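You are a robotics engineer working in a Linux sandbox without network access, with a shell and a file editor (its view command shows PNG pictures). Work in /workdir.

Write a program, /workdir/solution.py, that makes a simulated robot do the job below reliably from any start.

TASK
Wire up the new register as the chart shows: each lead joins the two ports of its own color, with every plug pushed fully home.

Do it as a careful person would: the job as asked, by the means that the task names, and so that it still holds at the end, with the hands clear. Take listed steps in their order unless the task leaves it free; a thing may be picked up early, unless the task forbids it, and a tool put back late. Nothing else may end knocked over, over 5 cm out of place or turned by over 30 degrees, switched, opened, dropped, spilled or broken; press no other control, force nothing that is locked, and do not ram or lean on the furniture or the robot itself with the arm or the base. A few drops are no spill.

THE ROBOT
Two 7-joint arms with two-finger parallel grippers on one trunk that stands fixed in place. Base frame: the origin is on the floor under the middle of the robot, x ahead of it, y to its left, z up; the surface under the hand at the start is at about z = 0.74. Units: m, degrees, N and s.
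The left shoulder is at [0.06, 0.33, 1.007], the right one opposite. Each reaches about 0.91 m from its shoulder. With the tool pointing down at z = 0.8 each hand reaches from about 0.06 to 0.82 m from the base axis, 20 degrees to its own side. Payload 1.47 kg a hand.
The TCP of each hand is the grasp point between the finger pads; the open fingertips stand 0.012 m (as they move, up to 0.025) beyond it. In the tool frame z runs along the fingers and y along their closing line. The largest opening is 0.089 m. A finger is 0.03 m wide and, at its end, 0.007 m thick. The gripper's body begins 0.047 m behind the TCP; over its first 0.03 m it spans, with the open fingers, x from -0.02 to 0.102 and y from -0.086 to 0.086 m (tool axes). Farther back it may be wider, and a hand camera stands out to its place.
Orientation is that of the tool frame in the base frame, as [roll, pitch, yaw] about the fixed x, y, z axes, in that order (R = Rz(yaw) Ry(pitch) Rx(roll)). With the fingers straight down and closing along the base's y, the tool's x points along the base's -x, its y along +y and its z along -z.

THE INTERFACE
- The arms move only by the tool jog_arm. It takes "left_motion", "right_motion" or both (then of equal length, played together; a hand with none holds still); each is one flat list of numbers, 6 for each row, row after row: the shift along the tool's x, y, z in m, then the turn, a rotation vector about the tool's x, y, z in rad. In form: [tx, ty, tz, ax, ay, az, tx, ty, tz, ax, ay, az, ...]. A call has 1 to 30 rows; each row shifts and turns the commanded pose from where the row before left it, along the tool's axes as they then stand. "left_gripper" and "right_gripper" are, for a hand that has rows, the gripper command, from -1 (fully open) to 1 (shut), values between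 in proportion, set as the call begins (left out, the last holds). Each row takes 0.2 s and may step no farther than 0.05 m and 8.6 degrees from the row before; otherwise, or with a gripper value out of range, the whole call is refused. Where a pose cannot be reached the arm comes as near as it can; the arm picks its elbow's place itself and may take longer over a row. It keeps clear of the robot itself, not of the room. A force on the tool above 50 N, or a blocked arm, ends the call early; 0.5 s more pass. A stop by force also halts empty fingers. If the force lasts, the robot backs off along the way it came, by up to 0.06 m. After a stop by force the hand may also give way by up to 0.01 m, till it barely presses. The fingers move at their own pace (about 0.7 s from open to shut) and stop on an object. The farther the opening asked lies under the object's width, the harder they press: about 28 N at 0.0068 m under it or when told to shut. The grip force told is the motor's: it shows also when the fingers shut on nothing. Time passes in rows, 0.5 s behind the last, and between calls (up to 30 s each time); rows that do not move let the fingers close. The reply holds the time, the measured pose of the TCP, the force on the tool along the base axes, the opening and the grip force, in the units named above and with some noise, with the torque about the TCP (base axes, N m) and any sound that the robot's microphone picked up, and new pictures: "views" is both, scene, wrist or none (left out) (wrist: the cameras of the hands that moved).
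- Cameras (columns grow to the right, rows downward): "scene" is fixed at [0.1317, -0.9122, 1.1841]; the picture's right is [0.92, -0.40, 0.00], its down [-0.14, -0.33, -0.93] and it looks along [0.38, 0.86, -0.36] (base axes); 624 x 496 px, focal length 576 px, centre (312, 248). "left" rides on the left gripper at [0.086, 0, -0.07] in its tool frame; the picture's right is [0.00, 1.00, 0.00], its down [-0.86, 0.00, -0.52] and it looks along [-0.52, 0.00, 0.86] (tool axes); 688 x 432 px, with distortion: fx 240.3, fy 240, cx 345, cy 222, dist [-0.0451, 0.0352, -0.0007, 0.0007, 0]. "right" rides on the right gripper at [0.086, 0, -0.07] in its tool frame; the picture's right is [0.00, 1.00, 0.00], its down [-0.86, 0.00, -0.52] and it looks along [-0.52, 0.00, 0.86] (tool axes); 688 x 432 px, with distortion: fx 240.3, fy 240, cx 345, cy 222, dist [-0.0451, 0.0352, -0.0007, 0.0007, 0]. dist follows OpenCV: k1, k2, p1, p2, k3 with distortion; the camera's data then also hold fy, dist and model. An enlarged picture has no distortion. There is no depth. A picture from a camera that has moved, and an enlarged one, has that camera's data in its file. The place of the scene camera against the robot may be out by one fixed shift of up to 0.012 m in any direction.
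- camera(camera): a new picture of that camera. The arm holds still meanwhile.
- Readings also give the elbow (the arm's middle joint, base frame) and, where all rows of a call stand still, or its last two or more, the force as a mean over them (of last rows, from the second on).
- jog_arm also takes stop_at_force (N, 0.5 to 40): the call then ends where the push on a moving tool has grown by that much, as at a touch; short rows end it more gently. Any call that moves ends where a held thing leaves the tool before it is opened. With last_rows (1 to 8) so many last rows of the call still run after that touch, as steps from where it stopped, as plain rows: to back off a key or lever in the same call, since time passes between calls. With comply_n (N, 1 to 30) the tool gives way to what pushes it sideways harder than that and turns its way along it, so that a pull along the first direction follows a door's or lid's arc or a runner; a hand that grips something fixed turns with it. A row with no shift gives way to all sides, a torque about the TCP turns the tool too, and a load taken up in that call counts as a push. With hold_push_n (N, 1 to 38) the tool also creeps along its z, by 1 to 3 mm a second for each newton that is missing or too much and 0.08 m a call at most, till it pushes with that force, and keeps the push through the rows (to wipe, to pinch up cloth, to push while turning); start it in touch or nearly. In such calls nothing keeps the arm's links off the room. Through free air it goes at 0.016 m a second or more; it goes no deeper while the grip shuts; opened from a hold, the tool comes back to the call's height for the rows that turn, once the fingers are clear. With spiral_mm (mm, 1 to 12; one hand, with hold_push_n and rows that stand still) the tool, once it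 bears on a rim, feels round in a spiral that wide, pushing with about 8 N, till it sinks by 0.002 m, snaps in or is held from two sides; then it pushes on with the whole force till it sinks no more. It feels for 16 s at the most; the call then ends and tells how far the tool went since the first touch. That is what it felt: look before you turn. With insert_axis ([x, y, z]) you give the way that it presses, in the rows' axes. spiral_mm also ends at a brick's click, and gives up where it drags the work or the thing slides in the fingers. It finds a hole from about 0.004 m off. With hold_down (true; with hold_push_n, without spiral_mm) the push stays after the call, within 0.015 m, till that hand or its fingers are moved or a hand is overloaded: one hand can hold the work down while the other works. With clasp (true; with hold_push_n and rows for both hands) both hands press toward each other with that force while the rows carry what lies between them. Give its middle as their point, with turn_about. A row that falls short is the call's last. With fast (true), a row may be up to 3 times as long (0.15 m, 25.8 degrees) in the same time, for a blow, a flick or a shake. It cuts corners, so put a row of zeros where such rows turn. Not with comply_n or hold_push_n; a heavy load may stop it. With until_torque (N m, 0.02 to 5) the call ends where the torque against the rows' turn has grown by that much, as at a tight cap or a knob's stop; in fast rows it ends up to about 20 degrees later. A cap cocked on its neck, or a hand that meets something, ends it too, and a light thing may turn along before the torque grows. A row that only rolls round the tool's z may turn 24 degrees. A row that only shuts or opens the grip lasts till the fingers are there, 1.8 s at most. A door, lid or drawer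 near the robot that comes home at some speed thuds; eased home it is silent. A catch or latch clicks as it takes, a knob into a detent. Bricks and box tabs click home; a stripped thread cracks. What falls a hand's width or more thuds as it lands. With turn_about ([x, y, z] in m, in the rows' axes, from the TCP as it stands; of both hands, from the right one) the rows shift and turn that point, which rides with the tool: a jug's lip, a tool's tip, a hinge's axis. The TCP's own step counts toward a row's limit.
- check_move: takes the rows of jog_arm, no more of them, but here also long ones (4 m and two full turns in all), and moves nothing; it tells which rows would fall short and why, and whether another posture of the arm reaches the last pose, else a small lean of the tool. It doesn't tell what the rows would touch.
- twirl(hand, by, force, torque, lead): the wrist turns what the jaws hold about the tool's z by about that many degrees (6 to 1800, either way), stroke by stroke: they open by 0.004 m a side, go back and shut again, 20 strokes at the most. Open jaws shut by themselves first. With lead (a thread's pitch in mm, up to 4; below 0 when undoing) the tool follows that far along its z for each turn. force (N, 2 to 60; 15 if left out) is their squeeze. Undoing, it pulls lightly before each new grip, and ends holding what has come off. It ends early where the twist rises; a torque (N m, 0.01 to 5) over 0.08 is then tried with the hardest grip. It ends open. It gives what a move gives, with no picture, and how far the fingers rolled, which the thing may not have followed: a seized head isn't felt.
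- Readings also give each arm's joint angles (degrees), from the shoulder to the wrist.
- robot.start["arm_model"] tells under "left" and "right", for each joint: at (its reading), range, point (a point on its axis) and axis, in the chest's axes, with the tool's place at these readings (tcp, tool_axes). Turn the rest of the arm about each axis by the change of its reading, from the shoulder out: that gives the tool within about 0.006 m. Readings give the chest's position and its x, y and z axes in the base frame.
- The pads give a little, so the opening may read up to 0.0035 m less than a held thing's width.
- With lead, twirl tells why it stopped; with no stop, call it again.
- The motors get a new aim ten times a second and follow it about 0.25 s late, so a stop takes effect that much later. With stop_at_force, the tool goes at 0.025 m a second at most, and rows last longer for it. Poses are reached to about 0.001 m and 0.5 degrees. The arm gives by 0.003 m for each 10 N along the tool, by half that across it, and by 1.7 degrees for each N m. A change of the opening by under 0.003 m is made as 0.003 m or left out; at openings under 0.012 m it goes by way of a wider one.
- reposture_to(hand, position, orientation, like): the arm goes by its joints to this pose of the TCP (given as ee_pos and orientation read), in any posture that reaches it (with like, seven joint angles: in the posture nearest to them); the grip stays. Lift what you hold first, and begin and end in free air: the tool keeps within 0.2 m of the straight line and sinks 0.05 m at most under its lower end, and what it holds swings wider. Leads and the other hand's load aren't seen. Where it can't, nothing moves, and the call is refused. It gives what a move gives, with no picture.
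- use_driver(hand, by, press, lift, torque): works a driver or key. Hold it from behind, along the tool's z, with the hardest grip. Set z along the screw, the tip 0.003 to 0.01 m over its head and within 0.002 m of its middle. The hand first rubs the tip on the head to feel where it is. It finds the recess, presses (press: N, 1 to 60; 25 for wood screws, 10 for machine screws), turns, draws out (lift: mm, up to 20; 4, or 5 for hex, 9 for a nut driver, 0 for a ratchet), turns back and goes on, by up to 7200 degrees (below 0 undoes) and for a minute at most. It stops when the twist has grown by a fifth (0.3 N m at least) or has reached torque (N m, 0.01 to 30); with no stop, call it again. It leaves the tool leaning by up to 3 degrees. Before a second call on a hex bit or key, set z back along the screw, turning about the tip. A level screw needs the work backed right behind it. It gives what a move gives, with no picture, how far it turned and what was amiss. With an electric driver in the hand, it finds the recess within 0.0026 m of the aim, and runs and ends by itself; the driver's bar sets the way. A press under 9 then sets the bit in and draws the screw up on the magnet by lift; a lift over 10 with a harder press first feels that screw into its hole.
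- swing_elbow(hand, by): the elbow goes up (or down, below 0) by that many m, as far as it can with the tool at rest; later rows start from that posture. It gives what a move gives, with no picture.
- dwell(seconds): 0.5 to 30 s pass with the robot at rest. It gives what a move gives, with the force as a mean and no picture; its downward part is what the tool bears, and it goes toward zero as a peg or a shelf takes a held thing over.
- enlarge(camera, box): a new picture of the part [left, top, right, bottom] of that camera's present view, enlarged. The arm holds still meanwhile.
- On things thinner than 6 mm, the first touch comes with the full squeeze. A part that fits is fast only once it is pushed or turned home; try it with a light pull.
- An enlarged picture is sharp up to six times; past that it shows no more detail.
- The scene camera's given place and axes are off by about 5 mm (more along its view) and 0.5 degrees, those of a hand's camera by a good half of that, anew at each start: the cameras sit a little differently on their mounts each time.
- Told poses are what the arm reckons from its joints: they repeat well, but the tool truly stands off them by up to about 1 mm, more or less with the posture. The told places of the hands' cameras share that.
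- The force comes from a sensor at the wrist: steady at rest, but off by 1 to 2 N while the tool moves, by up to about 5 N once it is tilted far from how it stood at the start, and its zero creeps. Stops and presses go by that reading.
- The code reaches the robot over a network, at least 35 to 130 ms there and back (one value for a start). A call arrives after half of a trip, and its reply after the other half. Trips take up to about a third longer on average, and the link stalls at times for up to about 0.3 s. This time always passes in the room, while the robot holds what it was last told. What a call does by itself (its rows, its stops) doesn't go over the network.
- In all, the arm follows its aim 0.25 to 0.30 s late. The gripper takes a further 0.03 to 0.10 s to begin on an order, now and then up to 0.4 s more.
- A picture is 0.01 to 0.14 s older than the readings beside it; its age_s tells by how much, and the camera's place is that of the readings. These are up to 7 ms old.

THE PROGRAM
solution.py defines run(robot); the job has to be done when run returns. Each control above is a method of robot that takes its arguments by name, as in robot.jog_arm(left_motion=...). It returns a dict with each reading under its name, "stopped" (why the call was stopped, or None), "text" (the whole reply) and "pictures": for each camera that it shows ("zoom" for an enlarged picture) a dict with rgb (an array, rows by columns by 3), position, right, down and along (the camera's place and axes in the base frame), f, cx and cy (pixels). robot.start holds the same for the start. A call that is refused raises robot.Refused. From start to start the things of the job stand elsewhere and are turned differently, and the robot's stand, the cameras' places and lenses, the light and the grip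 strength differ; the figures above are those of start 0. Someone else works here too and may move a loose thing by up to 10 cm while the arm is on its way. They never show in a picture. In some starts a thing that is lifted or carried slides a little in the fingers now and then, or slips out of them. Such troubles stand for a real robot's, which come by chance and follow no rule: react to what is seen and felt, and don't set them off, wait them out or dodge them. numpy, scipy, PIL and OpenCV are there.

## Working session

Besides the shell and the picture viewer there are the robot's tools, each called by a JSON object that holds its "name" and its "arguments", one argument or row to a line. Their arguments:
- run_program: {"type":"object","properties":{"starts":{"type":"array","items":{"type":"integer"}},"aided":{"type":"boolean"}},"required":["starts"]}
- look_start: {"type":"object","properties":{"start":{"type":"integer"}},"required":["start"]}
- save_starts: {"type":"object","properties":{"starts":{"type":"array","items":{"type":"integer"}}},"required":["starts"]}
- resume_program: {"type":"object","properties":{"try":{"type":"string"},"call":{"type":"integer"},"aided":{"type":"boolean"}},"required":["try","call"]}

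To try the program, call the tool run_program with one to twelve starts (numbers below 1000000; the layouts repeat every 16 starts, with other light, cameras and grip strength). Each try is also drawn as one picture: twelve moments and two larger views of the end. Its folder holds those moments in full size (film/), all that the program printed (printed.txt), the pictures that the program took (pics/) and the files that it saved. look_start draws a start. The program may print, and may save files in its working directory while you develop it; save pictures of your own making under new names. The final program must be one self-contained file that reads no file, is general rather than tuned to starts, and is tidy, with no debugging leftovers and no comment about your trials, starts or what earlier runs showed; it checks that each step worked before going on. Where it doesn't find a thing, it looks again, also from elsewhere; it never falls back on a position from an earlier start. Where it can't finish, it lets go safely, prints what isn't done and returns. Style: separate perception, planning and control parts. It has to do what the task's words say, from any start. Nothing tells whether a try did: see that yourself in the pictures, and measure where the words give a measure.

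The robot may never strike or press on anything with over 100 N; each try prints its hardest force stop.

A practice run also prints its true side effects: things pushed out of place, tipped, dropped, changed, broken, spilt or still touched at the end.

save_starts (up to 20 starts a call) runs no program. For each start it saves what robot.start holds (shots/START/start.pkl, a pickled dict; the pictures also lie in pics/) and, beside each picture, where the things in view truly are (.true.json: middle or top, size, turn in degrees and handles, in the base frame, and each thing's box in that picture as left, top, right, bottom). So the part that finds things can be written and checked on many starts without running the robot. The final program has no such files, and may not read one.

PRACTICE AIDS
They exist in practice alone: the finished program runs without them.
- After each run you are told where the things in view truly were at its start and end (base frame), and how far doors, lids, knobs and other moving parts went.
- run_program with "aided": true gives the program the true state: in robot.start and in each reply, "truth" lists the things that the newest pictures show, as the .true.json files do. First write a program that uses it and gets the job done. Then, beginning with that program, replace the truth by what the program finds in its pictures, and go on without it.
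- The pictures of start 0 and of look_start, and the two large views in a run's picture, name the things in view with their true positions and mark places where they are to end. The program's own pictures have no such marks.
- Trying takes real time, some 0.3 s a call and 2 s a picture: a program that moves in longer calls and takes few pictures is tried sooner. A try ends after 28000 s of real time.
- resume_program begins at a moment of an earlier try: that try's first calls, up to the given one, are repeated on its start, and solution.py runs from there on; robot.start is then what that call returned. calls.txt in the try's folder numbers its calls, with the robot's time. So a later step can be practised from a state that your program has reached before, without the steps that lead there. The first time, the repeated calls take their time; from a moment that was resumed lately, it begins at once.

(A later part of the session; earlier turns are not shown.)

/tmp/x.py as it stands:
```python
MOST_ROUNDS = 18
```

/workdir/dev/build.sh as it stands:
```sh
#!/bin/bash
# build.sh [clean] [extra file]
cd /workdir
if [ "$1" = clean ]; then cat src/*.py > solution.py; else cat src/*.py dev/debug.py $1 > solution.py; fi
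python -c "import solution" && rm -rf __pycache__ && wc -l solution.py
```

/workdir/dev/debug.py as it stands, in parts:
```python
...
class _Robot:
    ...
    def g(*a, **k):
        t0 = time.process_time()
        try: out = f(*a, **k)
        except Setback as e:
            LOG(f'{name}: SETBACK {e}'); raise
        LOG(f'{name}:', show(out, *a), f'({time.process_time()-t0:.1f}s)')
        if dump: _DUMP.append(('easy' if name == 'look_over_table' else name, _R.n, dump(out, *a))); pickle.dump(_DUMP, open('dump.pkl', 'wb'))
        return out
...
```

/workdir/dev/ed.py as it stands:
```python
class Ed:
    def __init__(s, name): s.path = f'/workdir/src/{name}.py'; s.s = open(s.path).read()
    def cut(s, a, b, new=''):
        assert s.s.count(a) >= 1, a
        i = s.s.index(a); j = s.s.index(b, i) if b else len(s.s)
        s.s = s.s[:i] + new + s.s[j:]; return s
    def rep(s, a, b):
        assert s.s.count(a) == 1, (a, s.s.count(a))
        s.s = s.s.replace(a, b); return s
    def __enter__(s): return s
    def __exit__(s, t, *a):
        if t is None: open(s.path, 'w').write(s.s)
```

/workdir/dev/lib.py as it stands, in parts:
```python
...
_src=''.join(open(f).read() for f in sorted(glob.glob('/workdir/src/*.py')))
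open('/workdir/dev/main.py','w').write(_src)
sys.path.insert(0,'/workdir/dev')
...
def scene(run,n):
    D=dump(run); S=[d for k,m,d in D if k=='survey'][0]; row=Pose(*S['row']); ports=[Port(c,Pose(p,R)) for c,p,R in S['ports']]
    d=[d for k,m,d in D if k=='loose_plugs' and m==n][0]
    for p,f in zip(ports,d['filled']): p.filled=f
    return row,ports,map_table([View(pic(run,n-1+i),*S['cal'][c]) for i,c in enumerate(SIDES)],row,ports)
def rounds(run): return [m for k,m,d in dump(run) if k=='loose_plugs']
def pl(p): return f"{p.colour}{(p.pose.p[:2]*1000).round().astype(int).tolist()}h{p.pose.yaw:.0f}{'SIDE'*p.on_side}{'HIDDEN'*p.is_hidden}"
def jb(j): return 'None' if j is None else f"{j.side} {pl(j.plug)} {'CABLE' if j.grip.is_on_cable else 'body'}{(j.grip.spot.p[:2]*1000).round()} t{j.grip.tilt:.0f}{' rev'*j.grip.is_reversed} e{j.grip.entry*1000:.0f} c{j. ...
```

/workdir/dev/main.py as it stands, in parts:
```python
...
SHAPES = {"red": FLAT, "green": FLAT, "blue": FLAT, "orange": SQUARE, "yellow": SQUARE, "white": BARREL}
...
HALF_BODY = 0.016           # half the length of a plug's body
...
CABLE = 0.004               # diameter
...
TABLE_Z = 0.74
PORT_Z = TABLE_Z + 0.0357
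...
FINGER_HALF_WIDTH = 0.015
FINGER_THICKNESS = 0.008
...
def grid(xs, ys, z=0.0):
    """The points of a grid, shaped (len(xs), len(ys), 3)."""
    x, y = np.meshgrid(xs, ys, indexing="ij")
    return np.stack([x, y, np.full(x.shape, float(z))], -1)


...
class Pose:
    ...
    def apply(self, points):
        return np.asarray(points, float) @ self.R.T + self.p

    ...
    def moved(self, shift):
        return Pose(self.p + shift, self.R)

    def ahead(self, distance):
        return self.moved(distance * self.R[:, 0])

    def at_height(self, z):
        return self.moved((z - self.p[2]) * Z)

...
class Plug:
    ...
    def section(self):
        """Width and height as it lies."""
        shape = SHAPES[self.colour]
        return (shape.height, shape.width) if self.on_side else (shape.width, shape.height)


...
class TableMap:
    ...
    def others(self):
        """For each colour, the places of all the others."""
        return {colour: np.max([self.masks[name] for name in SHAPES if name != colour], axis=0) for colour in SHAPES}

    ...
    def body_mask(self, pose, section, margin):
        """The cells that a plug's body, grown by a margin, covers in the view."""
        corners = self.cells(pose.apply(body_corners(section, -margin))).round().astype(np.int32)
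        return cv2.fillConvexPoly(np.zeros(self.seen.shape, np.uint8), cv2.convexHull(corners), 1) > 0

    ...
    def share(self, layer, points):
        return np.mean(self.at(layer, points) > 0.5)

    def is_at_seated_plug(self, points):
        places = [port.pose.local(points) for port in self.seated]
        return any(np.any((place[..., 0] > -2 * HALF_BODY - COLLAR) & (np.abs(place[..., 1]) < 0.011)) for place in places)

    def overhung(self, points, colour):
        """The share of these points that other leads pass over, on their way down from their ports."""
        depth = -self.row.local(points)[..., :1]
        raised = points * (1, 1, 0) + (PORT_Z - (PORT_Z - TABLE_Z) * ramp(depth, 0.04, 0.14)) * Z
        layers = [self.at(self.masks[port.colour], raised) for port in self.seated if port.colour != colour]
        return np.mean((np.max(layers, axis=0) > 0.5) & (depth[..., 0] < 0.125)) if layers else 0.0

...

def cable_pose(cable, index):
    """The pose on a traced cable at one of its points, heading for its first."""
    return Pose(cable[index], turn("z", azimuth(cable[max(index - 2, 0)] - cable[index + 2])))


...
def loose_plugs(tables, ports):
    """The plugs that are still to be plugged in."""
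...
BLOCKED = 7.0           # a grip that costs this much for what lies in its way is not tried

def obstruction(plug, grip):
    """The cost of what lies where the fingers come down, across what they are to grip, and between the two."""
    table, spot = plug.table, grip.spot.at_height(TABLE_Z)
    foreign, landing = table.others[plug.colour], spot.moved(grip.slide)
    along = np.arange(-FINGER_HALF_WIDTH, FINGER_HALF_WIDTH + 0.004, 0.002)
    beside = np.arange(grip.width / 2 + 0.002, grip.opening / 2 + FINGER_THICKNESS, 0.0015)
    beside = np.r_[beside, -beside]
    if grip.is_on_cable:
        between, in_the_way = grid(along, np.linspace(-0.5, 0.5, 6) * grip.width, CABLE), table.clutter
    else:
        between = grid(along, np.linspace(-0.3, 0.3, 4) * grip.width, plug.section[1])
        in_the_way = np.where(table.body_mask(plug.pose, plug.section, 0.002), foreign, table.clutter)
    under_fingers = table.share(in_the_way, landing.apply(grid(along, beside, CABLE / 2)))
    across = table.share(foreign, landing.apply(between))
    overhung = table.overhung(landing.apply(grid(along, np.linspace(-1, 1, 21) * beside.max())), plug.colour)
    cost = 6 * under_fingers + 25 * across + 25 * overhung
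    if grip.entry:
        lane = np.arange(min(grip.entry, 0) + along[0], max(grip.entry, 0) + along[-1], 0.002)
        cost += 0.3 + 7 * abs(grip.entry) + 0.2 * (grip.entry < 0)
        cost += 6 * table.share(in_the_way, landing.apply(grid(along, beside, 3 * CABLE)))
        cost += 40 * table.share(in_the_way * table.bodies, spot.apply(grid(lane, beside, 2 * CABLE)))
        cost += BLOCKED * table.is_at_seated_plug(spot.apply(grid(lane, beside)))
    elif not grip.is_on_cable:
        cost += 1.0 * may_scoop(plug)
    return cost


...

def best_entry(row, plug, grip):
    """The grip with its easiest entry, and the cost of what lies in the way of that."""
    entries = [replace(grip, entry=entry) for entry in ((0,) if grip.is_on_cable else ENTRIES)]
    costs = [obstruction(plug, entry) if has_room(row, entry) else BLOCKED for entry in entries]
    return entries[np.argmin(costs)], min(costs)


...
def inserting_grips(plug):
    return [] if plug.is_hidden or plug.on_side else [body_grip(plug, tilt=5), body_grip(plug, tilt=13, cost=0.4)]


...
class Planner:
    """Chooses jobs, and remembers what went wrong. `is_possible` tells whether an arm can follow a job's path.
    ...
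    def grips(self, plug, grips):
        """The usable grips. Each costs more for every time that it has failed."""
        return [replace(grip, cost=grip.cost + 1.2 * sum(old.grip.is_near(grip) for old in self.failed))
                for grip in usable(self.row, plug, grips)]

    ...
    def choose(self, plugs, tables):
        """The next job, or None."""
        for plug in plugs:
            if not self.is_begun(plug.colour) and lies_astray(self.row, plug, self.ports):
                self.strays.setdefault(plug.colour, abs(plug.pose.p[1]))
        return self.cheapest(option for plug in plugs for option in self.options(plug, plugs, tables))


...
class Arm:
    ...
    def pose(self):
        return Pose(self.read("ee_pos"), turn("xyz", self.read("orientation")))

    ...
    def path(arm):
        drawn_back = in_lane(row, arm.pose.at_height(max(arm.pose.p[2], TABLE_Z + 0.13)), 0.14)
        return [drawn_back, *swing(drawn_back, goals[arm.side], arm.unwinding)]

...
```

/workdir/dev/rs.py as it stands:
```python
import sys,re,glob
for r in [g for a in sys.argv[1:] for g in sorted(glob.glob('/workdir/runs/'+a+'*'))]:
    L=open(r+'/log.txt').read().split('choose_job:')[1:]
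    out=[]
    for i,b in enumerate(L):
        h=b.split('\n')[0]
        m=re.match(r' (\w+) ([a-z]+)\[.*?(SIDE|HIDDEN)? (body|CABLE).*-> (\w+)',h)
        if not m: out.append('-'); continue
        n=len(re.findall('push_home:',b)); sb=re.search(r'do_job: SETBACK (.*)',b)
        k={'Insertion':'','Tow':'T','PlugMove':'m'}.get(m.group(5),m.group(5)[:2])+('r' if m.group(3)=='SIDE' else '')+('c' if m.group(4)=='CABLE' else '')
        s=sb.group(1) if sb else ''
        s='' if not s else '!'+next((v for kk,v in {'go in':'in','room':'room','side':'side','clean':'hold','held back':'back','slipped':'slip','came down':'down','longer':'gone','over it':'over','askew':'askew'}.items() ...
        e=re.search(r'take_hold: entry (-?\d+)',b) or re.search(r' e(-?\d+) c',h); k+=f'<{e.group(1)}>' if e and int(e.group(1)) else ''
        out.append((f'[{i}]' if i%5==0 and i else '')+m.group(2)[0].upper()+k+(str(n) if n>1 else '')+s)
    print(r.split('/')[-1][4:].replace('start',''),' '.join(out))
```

```bash
cd /workdir && cat > /tmp/e3.py <<'E'
import sys; sys.path.insert(0,'/workdir/dev')
from ed import Ed
with Ed('30_plugs') as e:
    e.rep('''def cable_pose(cable, index):''','''@functools.lru_cache(2)
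def surroundings(plug):
    """Maps of the other leads, and of all leads but for the plug itself. Its shiny tip is not taken for the white one."""
    table = plug.table
    body, tip = (table.body_mask(plug.pose.ahead(shift), plug.section, 0.002) for shift in (0, SHAPES[plug.colour].tip))
    foreign = np.where(tip & (table.masks["white"] > 0.3), 0, table.others[plug.colour])
    return foreign, np.where(body | tip, foreign, table.clutter)


def cable_pose(cable, index):''')
with Ed('40_plan') as e:
    e.cut('def obstruction(plug, grip):','def best_entry(','''def finger_area(grip, z, first=0.0, last=0.0):
    """Points at a height over the table that the open fingers cover on their way between two places ahead of the grip."""
    along = np.arange(min(first, last) - FINGER_HALF_WIDTH, max(first, last) + FINGER_HALF_WIDTH + 0.004, 0.002)
    beside = np.arange(grip.width / 2 + 0.002, grip.opening / 2 + FINGER_THICKNESS, 0.0015)
    return grip.spot.at_height(TABLE_Z).apply(grid(along, np.r_[beside, -beside], z))


def obstruction(plug, grip):
    """The cost of what lies where the fingers come down, across what they are to grip, and between the two."""
    table, landing = plug.table, grip.spot.at_height(TABLE_Z).moved(grip.slide)
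    foreign, clutter = (table.others[plug.colour], table.clutter) if grip.is_on_cable else surroundings(plug)
    along, span = np.arange(-FINGER_HALF_WIDTH, FINGER_HALF_WIDTH + 0.004, 0.002), grip.opening / 2 + FINGER_THICKNESS
    between = grid(along, np.linspace(-0.4, 0.4, 5) * grip.width, CABLE if grip.is_on_cable else plug.section[1])
    cost = 6 * table.share(clutter, finger_area(grip, CABLE / 2, grip.entry, grip.entry))
    cost += 25 * table.share(foreign, landing.apply(between))
    cost += 25 * table.overhung(landing.apply(grid(along, np.linspace(-span, span, 21))), plug.colour)
    if not grip.entry:
        return cost + (not grip.is_on_cable and may_scoop(plug))
    cost += 6 * table.share(clutter, finger_area(grip, 3 * CABLE, grip.entry, grip.entry))
    cost += 40 * table.share(np.minimum(clutter, table.bodies), finger_area(grip, 2 * CABLE, grip.entry))
    cost += BLOCKED * table.is_at_seated_plug(finger_area(grip, 0, grip.entry))
    return cost + 0.3 + 7 * abs(grip.entry) + 0.2 * (grip.entry < 0) + 0.3 * is_hemmed_in(plug, grip)


def may_scoop(plug):
    """Whether another lead may pass over a plug's front end, and be lifted with it."""
    nose = np.arange(HALF_BODY - 0.006, HALF_BODY + SHAPES[plug.colour].tip + 0.003, 0.002)
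    above = np.array([grid(nose, np.linspace(-0.014, 0.014, 5), z) for z in np.linspace(0.008, PORT_Z - TABLE_Z, 5)])
    return plug.table.share(surroundings(plug)[0], plug.pose.at_height(TABLE_Z).apply(above)) > 0.025


def is_hemmed_in(plug, grip):
    """Whether a cable shows where the fingers end up."""
    return plug.table.share(surroundings(plug)[1], finger_area(grip, CABLE / 2)) > 0.04


''')
E
python /tmp/e3.py; cat > /tmp/t6.py <<'E'
import sys; sys.path.insert(0,'/workdir/dev')
from lib import *
for run in ('031_start1','031_start13'):
    row,ports,T=scene(run,rounds(run)[0]); P=Planner(row,ports,lambda j:True)
    ps=loose_plugs(T,ports); t=time.time(); print(jb(P.choose(ps,T)),time.time()-t)
    for p in ps: print(pl(p),may_scoop(p),[(g.tilt,int(g.lean),round(g.entry*1000),round(float(g.cost),2),bool(is_hemmed_in(p,g))) for g in P.grips(p,inserting_grips(p))][:1])
E
python /tmp/t6.py; dev/build.sh /tmp/x.py
```

```text
right yellow[388, -252]h94 body[ 388. -257.] t5 e0 c0.00 -> Insertion [ 584. -521.]h-0 turns -86 -94 cost 0.14 0.9148890972137451
red[377, 30]h-95 False [(5, 0, 0, 0.0, False)]
red[334, -21]h-96 False [(5, 0, 0, 0.0, False)]
green[533, -139]h109 False [(5, -13, 0, 0.5, False)]
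green[478, -102]h109 False [(5, 0, 0, 0.0, False)]
blue[541, -253]h53 True [(5, -13, -20, 1.49, False)]
blue[542, -316]h52 False [(5, -13, 0, 0.72, False)]
orange[546, 41]h-87 False [(5, 13, 0, 0.5, False)]
orange[509, -14]h-87 False [(5, 0, 0, 0.0, False)]
yellow[388, -252]h94 False [(5, 0, 0, 0.0, False)]
yellow[346, -198]h93 False [(5, 0, 0, 0.0, False)]
white[429, 61]h-94 False [(5, 0, 0, 0.0, False)]
white[472, 112]h-93 False [(5, 0, 0, 0.0, False)]
right yellow[311, -135]h76 body[ 310. -140.] t5 e0 c0.00 -> Insertion [ 536. -421.]h0 turns -104 -76 cost 0.30 0.9468989372253418
red[348, 191]h-91 False [(5, 0, 0, 0.0, False)]
red[309, 137]h-92 False [(5, 0, 0, 0.0, False)]
green[407, -58]h111 False [(5, 0, 0, 0.0, False)]
green[351, -22]h111 False [(5, 0, 0, 0.0, False)]
blue[489, -157]h60 False [(5, -13, 0, 0.5, False)]
blue[477, -92]h60 False [(5, 0, 0, 0.0, False)]
orange[442, 85]h-67 False [(5, 0, 0, 0.35, True)]
orange[428, 19]h-68 False [(5, 0, 0, 0.0, False)]
yellow[311, -135]h76 False [(5, 0, 0, 0.0, False)]
yellow[283, -86]h75 False [(5, 0, 0, 0.0, False)]
white[397, 92]h-98 True [(5, 0, 60, 1.02, True)]
white[350, 45]h-100 False [(5, 0, 0, 0.0, False)]
1950 solution.py
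```

```bash
cd /workdir; ls; ls src dev old; wc -l src/*.py solution.py; tail -5 solution.py; cat /tmp/x.py; mkdir -p old/src_v11 && cp src/*.py old/src_v11/
```

```text
dev
old
pics
runs
shots
solution.py
src
start0
dev:
base.py
build.sh
debug.py
ed.py
geo.py
lib.py
main.py
mont.py
ov.py
rd.py
replay.py
res.py
rs.py
show.sh
sk.py
sum.sh

old:
src_v4
src_v5
src_v6
src_v7
src_v8
src_v9

src:
00_head.py
10_camera.py
20_ports.py
30_plugs.py
40_plan.py
50_control.py
   194 src/00_head.py
   136 src/10_camera.py
   143 src/20_ports.py
   342 src/30_plugs.py
   610 src/40_plan.py
   450 src/50_control.py
  1950 solution.py
  3825 total
        LOG('held_truth:', [(t['centre'], t['tilt'], t['foot_top_z']) for t in T])
        _DUMP.append(('held_check', _R.n, dict(side=arm.side, colour=job.plug.colour, expected=(e.p, e.R), truth=T)))
    return held
COLLECT = True
MOST_ROUNDS = 18
MOST_ROUNDS = 18
```

{"name": "run_program", "arguments": {
  "starts": [64,65,67,68,69,71,72,73,75,76,77,79],
  "aided": true
}}

```text
start 64: the program ran to its end; ended at 983 s after 493 calls; force stops 0; side effects: none; picture: runs/032_start64/film.png
truly, at the start (base frame, m): white lead middle [0.402, 0.199, 0.743]; white plug middle [0.426, 0.032, 0.746], turned -166.0 degrees; white plug middle [0.451, 0.094, 0.746], turned -166.0 degrees; blue lead middle [0.531, -0.299, 0.743]; blue plug middle [0.492, -0.135, 0.745], turned 8.0 degrees; blue plug middle [0.537, -0.184, 0.745], turned 8.0 degrees; red lead middle [0.327, 0.037, 0.743]; red plug middle [0.344, -0.131, 0.745], turned -168.0 degrees; red plug middle [0.371, -0.07, 0.745], turned -168.0 degrees; green lead middle [0.405, -0.393, 0.743]; green plug middle [0.425, -0.226, 0.745], turned -13.0 degrees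; green plug middle [0.45, -0.287, 0.745], turned -13.0 degrees; orange lead middle [0.493, 0.157, 0.743]; orange plug middle [0.526, -0.011, 0.747], turned -163.0 degrees; orange plug middle [0.548, 0.052, 0.747], turned -163.0 degrees; yellow lead middle [0.351, -0.403, 0.744]
truly, at the end (base frame, m): white lead middle [0.472, 0.175, 0.754]; white plug middle [0.583, 0.01, 0.777], turned -90.0 degrees; white plug middle [0.584, 0.325, 0.776], turned -90.0 degrees; blue lead middle [0.459, 0.087, 0.76]; blue plug middle [0.582, 0.233, 0.776], turned -85.0 degrees; blue plug middle [0.583, -0.034, 0.776], turned -91.0 degrees; red lead middle [0.453, 0.038, 0.755]; red plug middle [0.583, -0.078, 0.776], turned -90.0 degrees; red plug middle [0.583, 0.118, 0.775], turned -89.0 degrees; green lead middle [0.497, -0.281, 0.768]; green plug middle [0.583, -0.122, 0.776], turned -90.0 degrees; green plug middle [0.583, -0.305, 0.776], turned -90.0 degrees; orange lead middle [0.457, -0.279, 0.754]; orange plug middle [0.585, -0.415, 0.776], turned -90.0 degrees; orange plug middle [0.585, -0.166, 0.776], turned -90.0 degrees; yellow lead middle [0.492, -0.346, 0.788]
green lead: it slipped out of the fingers; looking again.
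green lead: the fingers did not get a clean hold; looking again.
orange lead: the plug did not go in; looking again.
white lead: it was held back on the way; looking again.
All leads are plugged in.
clock 982.8 calls 493

start 65: the simulator could not run this start; take another

start 67: the program ran to its end; ended at 823 s after 440 calls; force stops 0; side effects: none; picture: runs/032_start67/film.png
truly, at the start (base frame, m): white lead middle [0.584, 0.041, 0.743]; white plug middle [0.507, -0.111, 0.746], turned 164.0 degrees; white plug middle [0.553, -0.065, 0.747], turned 150.0 degrees; blue lead middle [0.634, -0.375, 0.743]; blue plug middle [0.579, -0.218, 0.745], turned 20.0 degrees; blue plug middle [0.634, -0.256, 0.745], turned 20.0 degrees; red lead middle [0.41, 0.041, 0.742]; red plug middle [0.437, -0.125, 0.745], turned -165.0 degrees; red plug middle [0.461, -0.063, 0.745], turned -165.0 degrees; green lead middle [0.515, -0.47, 0.743]; green plug middle [0.51, -0.302, 0.745], turned -4.0 degrees; green plug middle [0.545, -0.358, 0.745], turned -4.0 degrees; orange lead middle [0.562, 0.092, 0.745]; orange plug middle [0.62, -0.065, 0.747], turned -150.0 degrees; orange plug middle [0.632, -0.006, 0.747], turned -157.0 degrees; yellow lead middle [0.451, -0.43, 0.743]
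truly, at the end (base frame, m): white lead middle [0.604, 0.049, 0.76]; white plug middle [0.684, -0.09, 0.776], turned 4.0 degrees; white plug middle [0.683, 0.225, 0.776], turned -90.0 degrees; blue lead middle [0.56, 0.004, 0.76]; blue plug middle [0.683, 0.134, 0.776], turned -89.0 degrees; blue plug middle [0.683, -0.134, 0.776], turned -90.0 degrees; red lead middle [0.556, -0.056, 0.752]; red plug middle [0.683, -0.178, 0.776], turned -90.0 degrees; red plug middle [0.683, 0.018, 0.776], turned -90.0 degrees; green lead middle [0.552, -0.333, 0.754]; green plug middle [0.683, -0.222, 0.776], turned -90.0 degrees; green plug middle [0.683, -0.405, 0.776], turned -90.0 degrees; orange lead middle [0.557, -0.383, 0.754]; orange plug middle [0.685, -0.515, 0.776], turned -90.0 degrees; orange plug middle [0.685, -0.266, 0.776], turned -90.0 degrees; yellow lead middle [0.57, -0.473, 0.758]
All leads are plugged in.
clock 822.6 calls 440

start 68: the program ran to its end; ended at 915 s after 454 calls; force stops 0; side effects: none; picture: runs/032_start68/film.png
truly, at the start (base frame, m): white lead middle [0.348, 0.159, 0.753]; white plug middle [0.43, 0.02, 0.746], turned -85.0 degrees; white plug middle [0.429, 0.075, 0.746], turned 102.0 degrees; blue lead middle [0.458, -0.337, 0.743]; blue plug middle [0.496, -0.173, 0.745], turned -18.0 degrees; blue plug middle [0.515, -0.236, 0.745], turned -20.0 degrees; red lead middle [0.269, 0.195, 0.724]; red plug middle [0.346, 0.033, 0.745], turned -155.0 degrees; red plug middle [0.334, 0.138, 0.746], turned -162.0 degrees; green lead middle [0.401, -0.342, 0.743]; green plug middle [0.372, -0.176, 0.745], turned 4.0 degrees; green plug middle [0.415, -0.227, 0.745], turned 3.0 degrees; orange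 lead middle [0.48, 0.094, 0.743]; orange plug middle [0.501, -0.076, 0.747], turned -167.0 degrees; orange plug middle [0.527, -0.014, 0.747], turned -167.0 degrees; yellow lead middle [0.282, -0.411, 0.736]
truly, at the end (base frame, m): white lead middle [0.471, 0.177, 0.77]; white plug middle [0.583, 0.01, 0.776], turned -91.0 degrees; white plug middle [0.583, 0.325, 0.776], turned 11.0 degrees; blue lead middle [0.516, 0.038, 0.76]; blue plug middle [0.583, 0.234, 0.776], turned -88.0 degrees; blue plug middle [0.521, -0.184, 0.749], turned -74.0 degrees; red lead middle [0.494, 0.064, 0.762]; red plug middle [0.583, 0.118, 0.776], turned -90.0 degrees; red plug middle [0.583, -0.078, 0.776], turned -90.0 degrees; green lead middle [0.493, -0.22, 0.753]; green plug middle [0.353, -0.224, 0.745], turned 84.0 degrees; green plug middle [0.583, -0.305, 0.776], turned -91.0 degrees; orange lead middle [0.463, -0.285, 0.776]; orange plug middle [0.584, -0.166, 0.776], turned 90.0 degrees; orange plug middle [0.585, -0.415, 0.776], turned -90.0 degrees; yellow lead middle [0.469, -0.371, 0.761]
red lead: the fingers did not get a clean hold; looking again.
blue lead: the plug lies on its side; looking again.
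blue lead: the plug lies on its side; looking again.
green lead: the plug lies on its side; looking again.
red lead: it was held back on the way; looking again.
blue lead: there is no room for the fingers; looking again.
Not done: the green, blue lead(s).
clock 914.4 calls 454

start 69: the program ran to its end; ended at 840 s after 447 calls; force stops 0; side effects: none; picture: runs/032_start69/film.png
truly, at the start (base frame, m): white lead middle [0.455, 0.025, 0.743]; white plug middle [0.441, -0.137, 0.746], turned 171.0 degrees; white plug middle [0.488, -0.09, 0.746], turned 171.0 degrees; blue lead middle [0.519, -0.348, 0.743]; blue plug middle [0.5, -0.18, 0.745], turned 1.0 degrees; blue plug middle [0.54, -0.234, 0.745], turned 1.0 degrees; red lead middle [0.334, 0.128, 0.743]; red plug middle [0.352, -0.04, 0.745], turned -168.0 degrees; red plug middle [0.379, 0.021, 0.745], turned -168.0 degrees; green lead middle [0.425, -0.34, 0.743]; green plug middle [0.39, -0.175, 0.745], turned 6.0 degrees; green plug middle [0.434, -0.224, 0.745], turned 6.0 degrees; orange lead middle [0.553, 0.16, 0.743]; orange plug middle [0.501, 0.005, 0.747], turned 155.0 degrees; orange plug middle [0.559, 0.037, 0.747], turned 155.0 degrees; yellow lead middle [0.373, -0.362, 0.743]
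truly, at the end (base frame, m): white lead middle [0.471, 0.161, 0.757]; white plug middle [0.584, 0.01, 0.776], turned -90.0 degrees; white plug middle [0.584, 0.325, 0.776], turned -90.0 degrees; blue lead middle [0.473, 0.097, 0.76]; blue plug middle [0.583, 0.235, 0.776], turned -90.0 degrees; blue plug middle [0.583, -0.034, 0.776], turned -89.0 degrees; red lead middle [0.454, 0.039, 0.752]; red plug middle [0.583, -0.078, 0.775], turned -90.0 degrees; red plug middle [0.583, 0.118, 0.776], turned -90.0 degrees; green lead middle [0.453, -0.236, 0.754]; green plug middle [0.583, -0.122, 0.776], turned -90.0 degrees; green plug middle [0.583, -0.305, 0.775], turned -90.0 degrees; orange lead middle [0.456, -0.286, 0.756]; orange plug middle [0.585, -0.415, 0.776], turned -90.0 degrees; orange plug middle [0.585, -0.166, 0.776], turned -90.0 degrees; yellow lead middle [0.47, -0.373, 0.757]
orange lead: the fingers did not get a clean hold; looking again.
orange lead: a finger came down on something; looking again.
All leads are plugged in.
clock 838.6 calls 447

start 71: the program ran to its end; ended at 859 s after 442 calls; force stops 0; side effects: none; picture: runs/032_start71/film.png
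truly, at the start (base frame, m): white lead middle [0.355, 0.015, 0.743]; white plug middle [0.375, -0.151, 0.746], turned -170.0 degrees; white plug middle [0.401, -0.094, 0.746], turned -166.0 degrees; blue lead middle [0.549, -0.261, 0.743]; blue plug middle [0.463, -0.123, 0.745], turned 36.0 degrees; blue plug middle [0.527, -0.144, 0.745], turned 36.0 degrees; red lead middle [0.285, 0.119, 0.736]; red plug middle [0.336, -0.04, 0.745], turned -158.0 degrees; red plug middle [0.352, 0.024, 0.746], turned -155.0 degrees; green lead middle [0.47, -0.387, 0.743]; green plug middle [0.39, -0.239, 0.745], turned 23.0 degrees; green plug middle [0.447, -0.274, 0.745], turned 23.0 degrees; orange lead middle [0.542, 0.1, 0.743]; orange plug middle [0.513, -0.068, 0.747], turned 176.0 degrees; orange plug middle [0.556, -0.017, 0.747], turned 176.0 degrees; yellow lead middle [0.365, -0.457, 0.743]
truly, at the end (base frame, m): white lead middle [0.469, 0.119, 0.758]; white plug middle [0.584, -0.04, 0.776], turned -90.0 degrees; white plug middle [0.584, 0.275, 0.776], turned -89.0 degrees; blue lead middle [0.463, 0.037, 0.758]; blue plug middle [0.583, 0.184, 0.776], turned -89.0 degrees; blue plug middle [0.583, -0.084, 0.776], turned -90.0 degrees; red lead middle [0.459, 0.005, 0.758]; red plug middle [0.583, -0.128, 0.776], turned -90.0 degrees; red plug middle [0.583, 0.068, 0.776], turned -90.0 degrees; green lead middle [0.452, -0.284, 0.756]; green plug middle [0.583, -0.172, 0.776], turned -90.0 degrees; green plug middle [0.583, -0.355, 0.776], turned -90.0 degrees; orange lead middle [0.457, -0.332, 0.754]; orange plug middle [0.585, -0.465, 0.776], turned -90.0 degrees; orange plug middle [0.585, -0.216, 0.776], turned -89.0 degrees; yellow lead middle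 [0.47, -0.423, 0.758]
red lead: there is no room for the fingers; looking again.
orange lead: the fingers did not get a clean hold; looking again.
orange lead: it is no longer where it lay; looking again.
All leads are plugged in.
clock 857.8 calls 442

start 72: the program ran to its end; ended at 954 s after 473 calls; force stops 0; side effects: none; picture: runs/032_start72/film.png
truly, at the start (base frame, m): white lead middle [0.457, 0.093, 0.743]; white plug middle [0.389, -0.061, 0.746], turned 162.0 degrees; white plug middle [0.442, -0.022, 0.746], turned 162.0 degrees; blue lead middle [0.504, -0.37, 0.743]; blue plug middle [0.486, -0.203, 0.745], turned 0.0 degrees; blue plug middle [0.525, -0.256, 0.745], turned 0.0 degrees; red lead middle [0.345, 0.127, 0.743]; red plug middle [0.343, -0.042, 0.745], turned -175.0 degrees; red plug middle [0.377, 0.015, 0.745], turned -175.0 degrees; green lead middle [0.478, -0.247, 0.743]; green plug middle [0.488, -0.081, 0.745], turned -4.0 degrees; green plug middle [0.524, -0.138, 0.745], turned -4.0 degrees; orange lead middle [0.54, 0.17, 0.743]; orange plug middle [0.502, 0.003, 0.747], turned 173.0 degrees; orange plug middle [0.547, 0.052, 0.747], turned 173.0 degrees; yellow lead middle [0.326, -0.334, 0.743]
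truly, at the end (base frame, m): white lead middle [0.485, 0.17, 0.76]; white plug middle [0.584, 0.01, 0.776], turned -90.0 degrees; white plug middle [0.583, 0.325, 0.776], turned -89.0 degrees; blue lead middle [0.463, 0.083, 0.759]; blue plug middle [0.583, 0.235, 0.776], turned -89.0 degrees; blue plug middle [0.583, -0.034, 0.776], turned -90.0 degrees; red lead middle [0.453, 0.04, 0.754]; red plug middle [0.583, -0.078, 0.775], turned -90.0 degrees; red plug middle [0.583, 0.118, 0.776], turned -90.0 degrees; green lead middle [0.452, -0.231, 0.752]; green plug middle [0.583, -0.122, 0.775], turned -90.0 degrees; green plug middle [0.583, -0.305, 0.776], turned -90.0 degrees; orange lead middle [0.456, -0.281, 0.755]; orange plug middle [0.585, -0.415, 0.776], turned -90.0 degrees; orange plug middle [0.585, -0.166, 0.776], turned -90.0 degrees; yellow lead middle [0.47, -0.372, 0.757]
orange lead: the fingers did not get a clean hold; looking again.
All leads are plugged in.
clock 953.2 calls 473

start 73: the program ran to its end; ended at 824 s after 419 calls; force stops 0; side effects: none; picture: runs/032_start73/film.png
truly, at the start (base frame, m): white lead middle [0.448, 0.19, 0.744]; white plug middle [0.433, 0.023, 0.746], turned -175.0 degrees; white plug middle [0.472, 0.077, 0.747], turned 178.0 degrees; blue lead middle [0.478, -0.266, 0.743]; blue plug middle [0.486, -0.097, 0.745], turned -23.0 degrees; blue plug middle [0.501, -0.162, 0.745], turned -23.0 degrees; red lead middle [0.358, 0.135, 0.743]; red plug middle [0.341, -0.033, 0.745], turned 180.0 degrees; red plug middle [0.38, 0.021, 0.745], turned 180.0 degrees; green lead middle [0.433, -0.304, 0.743]; green plug middle [0.414, -0.136, 0.745], turned 1.0 degrees; green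 plug middle [0.454, -0.19, 0.745], turned 1.0 degrees; orange lead middle [0.488, 0.155, 0.743]; orange plug middle [0.531, -0.008, 0.747], turned -161.0 degrees; orange plug middle [0.548, 0.051, 0.747], turned -159.0 degrees; yellow lead middle [0.323, -0.327, 0.743]
truly, at the end (base frame, m): white lead middle [0.473, 0.172, 0.755]; white plug middle [0.584, 0.01, 0.776], turned -90.0 degrees; white plug middle [0.584, 0.325, 0.776], turned -89.0 degrees; blue lead middle [0.465, 0.076, 0.764]; blue plug middle [0.583, 0.234, 0.776], turned -88.0 degrees; blue plug middle [0.583, -0.034, 0.775], turned -91.0 degrees; red lead middle [0.454, 0.04, 0.753]; red plug middle [0.583, -0.078, 0.775], turned -90.0 degrees; red plug middle [0.583, 0.118, 0.776], turned -90.0 degrees; green lead middle [0.461, -0.198, 0.756]; green plug middle [0.583, -0.305, 0.776], turned -90.0 degrees; green plug middle [0.583, -0.122, 0.776], turned -90.0 degrees; orange lead middle [0.457, -0.28, 0.755]; orange plug middle [0.585, -0.415, 0.776], turned -90.0 degrees; orange plug middle [0.585, -0.166, 0.776], turned -90.0 degrees; yellow lead middle [0.47, -0.372, 0.757]
All leads are plugged in.
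clock 823.3 calls 419

start 75: the program ran to its end; ended at 883 s after 440 calls; force stops 0; side effects: none; picture: runs/032_start75/film.png
truly, at the start (base frame, m): white lead middle [0.375, 0.254, 0.743]; white plug middle [0.372, 0.085, 0.746], turned -175.0 degrees; white plug middle [0.406, 0.142, 0.746], turned -175.0 degrees; blue lead middle [0.479, -0.367, 0.743]; blue plug middle [0.458, -0.201, 0.745], turned 1.0 degrees; blue plug middle [0.498, -0.251, 0.745], turned 1.0 degrees; red lead middle [0.312, 0.075, 0.743]; red plug middle [0.283, -0.091, 0.745], turned 176.0 degrees; red plug middle [0.326, -0.04, 0.745], turned 176.0 degrees; green lead middle [0.455, -0.233, 0.743]; green plug middle [0.436, -0.065, 0.745], turned 1.0 degrees; green plug middle [0.476, -0.119, 0.745], turned 1.0 degrees; orange lead middle [0.468, 0.203, 0.743]; orange plug middle [0.456, 0.033, 0.747], turned -178.0 degrees; orange plug middle [0.493, 0.088, 0.747], turned -178.0 degrees; yellow lead middle [0.313, -0.335, 0.743]
truly, at the end (base frame, m): white lead middle [0.391, 0.234, 0.749]; white plug middle [0.385, 0.0, 0.746], turned 179.0 degrees; white plug middle [0.534, 0.375, 0.776], turned -90.0 degrees; blue lead middle [0.424, 0.12, 0.76]; blue plug middle [0.533, 0.285, 0.776], turned -91.0 degrees; blue plug middle [0.533, 0.015, 0.776], turned -87.0 degrees; red lead middle [0.345, 0.115, 0.748]; red plug middle [0.283, -0.091, 0.745], turned 176.0 degrees; red plug middle [0.533, 0.168, 0.775], turned -90.0 degrees; green lead middle [0.414, -0.148, 0.749]; green plug middle [0.519, 0.008, 0.745], turned -54.0 degrees; green plug middle [0.533, -0.255, 0.776], turned -91.0 degrees; orange lead middle [0.406, -0.231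, 0.755]; orange plug middle [0.535, -0.365, 0.776], turned -90.0 degrees; orange plug middle [0.535, -0.116, 0.776], turned -90.0 degrees; yellow lead middle [0.31, -0.453, 0.72]
blue lead: the plug lies on its side; looking again.
blue lead: it was held back on the way; looking again.
blue lead: the fingers did not get a clean hold; looking again.
blue lead: the fingers did not get a clean hold; looking again.
orange lead: a finger came down on something; looking again.
orange lead: a finger came down on something; looking again.
Not done: the red, green, yellow, white lead(s).
clock 882.9 calls 440

start 76: the simulator could not run this start; take another

start 77: the program ran to its end; ended at 799 s after 405 calls; force stops 1, the hardest at 50 N; side effects: none; picture: runs/032_start77/film.png
truly, at the start (base frame, m): white lead middle [0.395, 0.21, 0.743]; white plug middle [0.351, 0.047, 0.746], turned 171.0 degrees; white plug middle [0.398, 0.094, 0.746], turned 171.0 degrees; blue lead middle [0.41, -0.247, 0.744]; blue plug middle [0.477, -0.094, 0.746], turned -31.0 degrees; blue plug middle [0.489, -0.159, 0.746], turned -30.0 degrees; red lead middle [0.327, 0.306, 0.743]; red plug middle [0.31, 0.138, 0.745], turned 180.0 degrees; red plug middle [0.349, 0.192, 0.745], turned 180.0 degrees; green lead middle [0.426, -0.174, 0.743]; green plug middle [0.351, -0.024, 0.745], turned 21.0 degrees; green plug middle [0.407, -0.059, 0.745], turned 22.0 degrees; orange lead middle [0.437, 0.188, 0.743]; orange plug middle [0.429, 0.02, 0.747], turned -156.0 degrees; orange plug middle [0.443, 0.085, 0.747], turned -156.0 degrees; yellow lead middle [0.262, -0.241, 0.743]
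truly, at the end (base frame, m): white lead middle [0.379, 0.327, 0.749]; white plug middle [0.36, 0.097, 0.746], turned 179.0 degrees; white plug middle [0.534, 0.425, 0.776], turned -90.0 degrees; blue lead middle [0.304, -0.144, 0.748]; blue plug middle [0.428, -0.039, 0.745], turned -92.0 degrees; blue plug middle [0.445, -0.219, 0.746], turned -101.0 degrees; red lead middle [0.383, 0.285, 0.749]; red plug middle [0.31, 0.139, 0.745], turned -171.0 degrees; red plug middle [0.533, 0.218, 0.776], turned -91.0 degrees; green lead middle [0.38, -0.144, 0.748]; green plug middle [0.339, 0.053, 0.745], turned -3.0 degrees; green plug middle [0.533, -0.205, 0.776], turned -91.0 degrees; orange lead middle [0.431, -0.138, 0.758]; orange plug middle [0.535, -0.314, 0.776], turned -92.0 degrees; orange plug middle [0.535, -0.066, 0.776], turned -91.0 degrees; yellow lead middle [0.344, -0.33, 0.749]
blue lead: the fingers did not get a clean hold; looking again.
blue lead: the fingers did not get a clean hold; looking again.
blue lead: a finger came down on something; looking again.
blue lead: the fingers did not get a clean hold; looking again.
orange lead: the fingers did not get a clean hold; looking again.
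orange lead: a finger came down on something; looking again.
blue lead: a finger came down on something; looking again.
blue lead: a finger came down on something; looking again.
blue lead: it was held back on the way; looking again.
Not done: the red, green, blue, yellow, white lead(s).
clock 798.4 calls 405

start 79: the program ran to its end; ended at 850 s after 436 calls; force stops 0; side effects: none; picture: runs/032_start79/film.png
truly, at the start (base frame, m): white lead middle [0.419, 0.14, 0.743]; white plug middle [0.442, -0.027, 0.746], turned -166.0 degrees; white plug middle [0.467, 0.035, 0.746], turned -166.0 degrees; blue lead middle [0.519, -0.421, 0.743]; blue plug middle [0.504, -0.253, 0.745], turned -1.0 degrees; blue plug middle [0.542, -0.308, 0.745], turned -1.0 degrees; red lead middle [0.346, 0.054, 0.743]; red plug middle [0.332, -0.114, 0.745], turned -179.0 degrees; red plug middle [0.37, -0.059, 0.745], turned -179.0 degrees; green lead middle [0.415, -0.338, 0.743]; green plug middle [0.398, -0.17, 0.745], turned -12.0 degrees; green plug middle [0.425, -0.23, 0.745], turned -12.0 degrees; orange lead middle [0.534, 0.018, 0.743]; orange plug middle [0.525, -0.152, 0.747], turned -177.0 degrees; orange plug middle [0.562, -0.096, 0.747], turned -177.0 degrees; yellow lead middle [0.371, -0.399, 0.743]
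truly, at the end (base frame, m): white lead middle [0.472, 0.122, 0.755]; white plug middle [0.584, -0.04, 0.776], turned -90.0 degrees; white plug middle [0.584, 0.275, 0.776], turned -89.0 degrees; blue lead middle [0.461, 0.04, 0.757]; blue plug middle [0.583, 0.184, 0.776], turned -88.0 degrees; blue plug middle [0.583, -0.084, 0.776], turned -91.0 degrees; red lead middle [0.454, -0.011, 0.753]; red plug middle [0.583, -0.128, 0.776], turned -90.0 degrees; red plug middle [0.583, 0.068, 0.775], turned -90.0 degrees; green lead middle [0.458, -0.298, 0.756]; green plug middle [0.583, -0.172, 0.776], turned -90.0 degrees; green plug middle [0.583, -0.355, 0.776], turned -90.0 degrees; orange lead middle [0.458, -0.33, 0.755]; orange plug middle [0.585, -0.465, 0.776], turned -91.0 degrees; orange plug middle [0.585, -0.216, 0.776], turned -89.0 degrees; yellow lead middle [0.469, -0.423, 0.758]
All leads are plugged in.
clock 849.2 calls 436
```

```bash
cd /workdir; python dev/rs.py 032
```

```text
64 Y W R G!slip Gmc!hold [5]G BT B OT<-20> O<20>!in [10]O W<-20>!back W R Y [15]G<80>
65 Y W R G!hold G [5]BT<-20>!hold Bmc BT B<30>!in Bmc
67 Y R G W Bm [5]BT<20> B OT Omc O [10]W R Y G<20>
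68 Y<-20> W<-50> R!hold G R [5]BT B!side OT<-20> O B<-30>!side [10]Y<20> G!side W R<20>!back R [15]Gmr Bmc B!room
69 R G W Y BT [5]B OT<-20> O<60>!hold Omc!down Omc [10]O W R Y G
71 Y R!room G W R [5]BT B OT<-20> O<20>!hold O<-20>!gone [10]Omc O W Y R [15]G
72 Y R G W Bmc [5]BT Bmc B<20> OT<-20> O<20>!hold [10]Omc O<-20> Y G W<-20> [15]R
73 Y R W G BT [5]B OT<-20> Omc O<20> W [10]Y R G<60>
75 Y W R G BT [5]B<20>!side B<50>!back B<50>!hold Bmc B<-20>!hold [10]Bmc B Omc!down OT<-30> Omc [15]O!down Omc O
76 Y W R G<30> BT [5]B<50> OT<60> O
77 Y R<-20> W G BT!hold [5]BT!hold Bmc!down BT!hold OT O!hold [10]Omc!down Omc O Bmc Bmc!down [15]Bmc!down Bmc Bmc!back
79 R G Y W Bm [5]BT B<-20> OT<40> O Y [10]G W<-30> R
```

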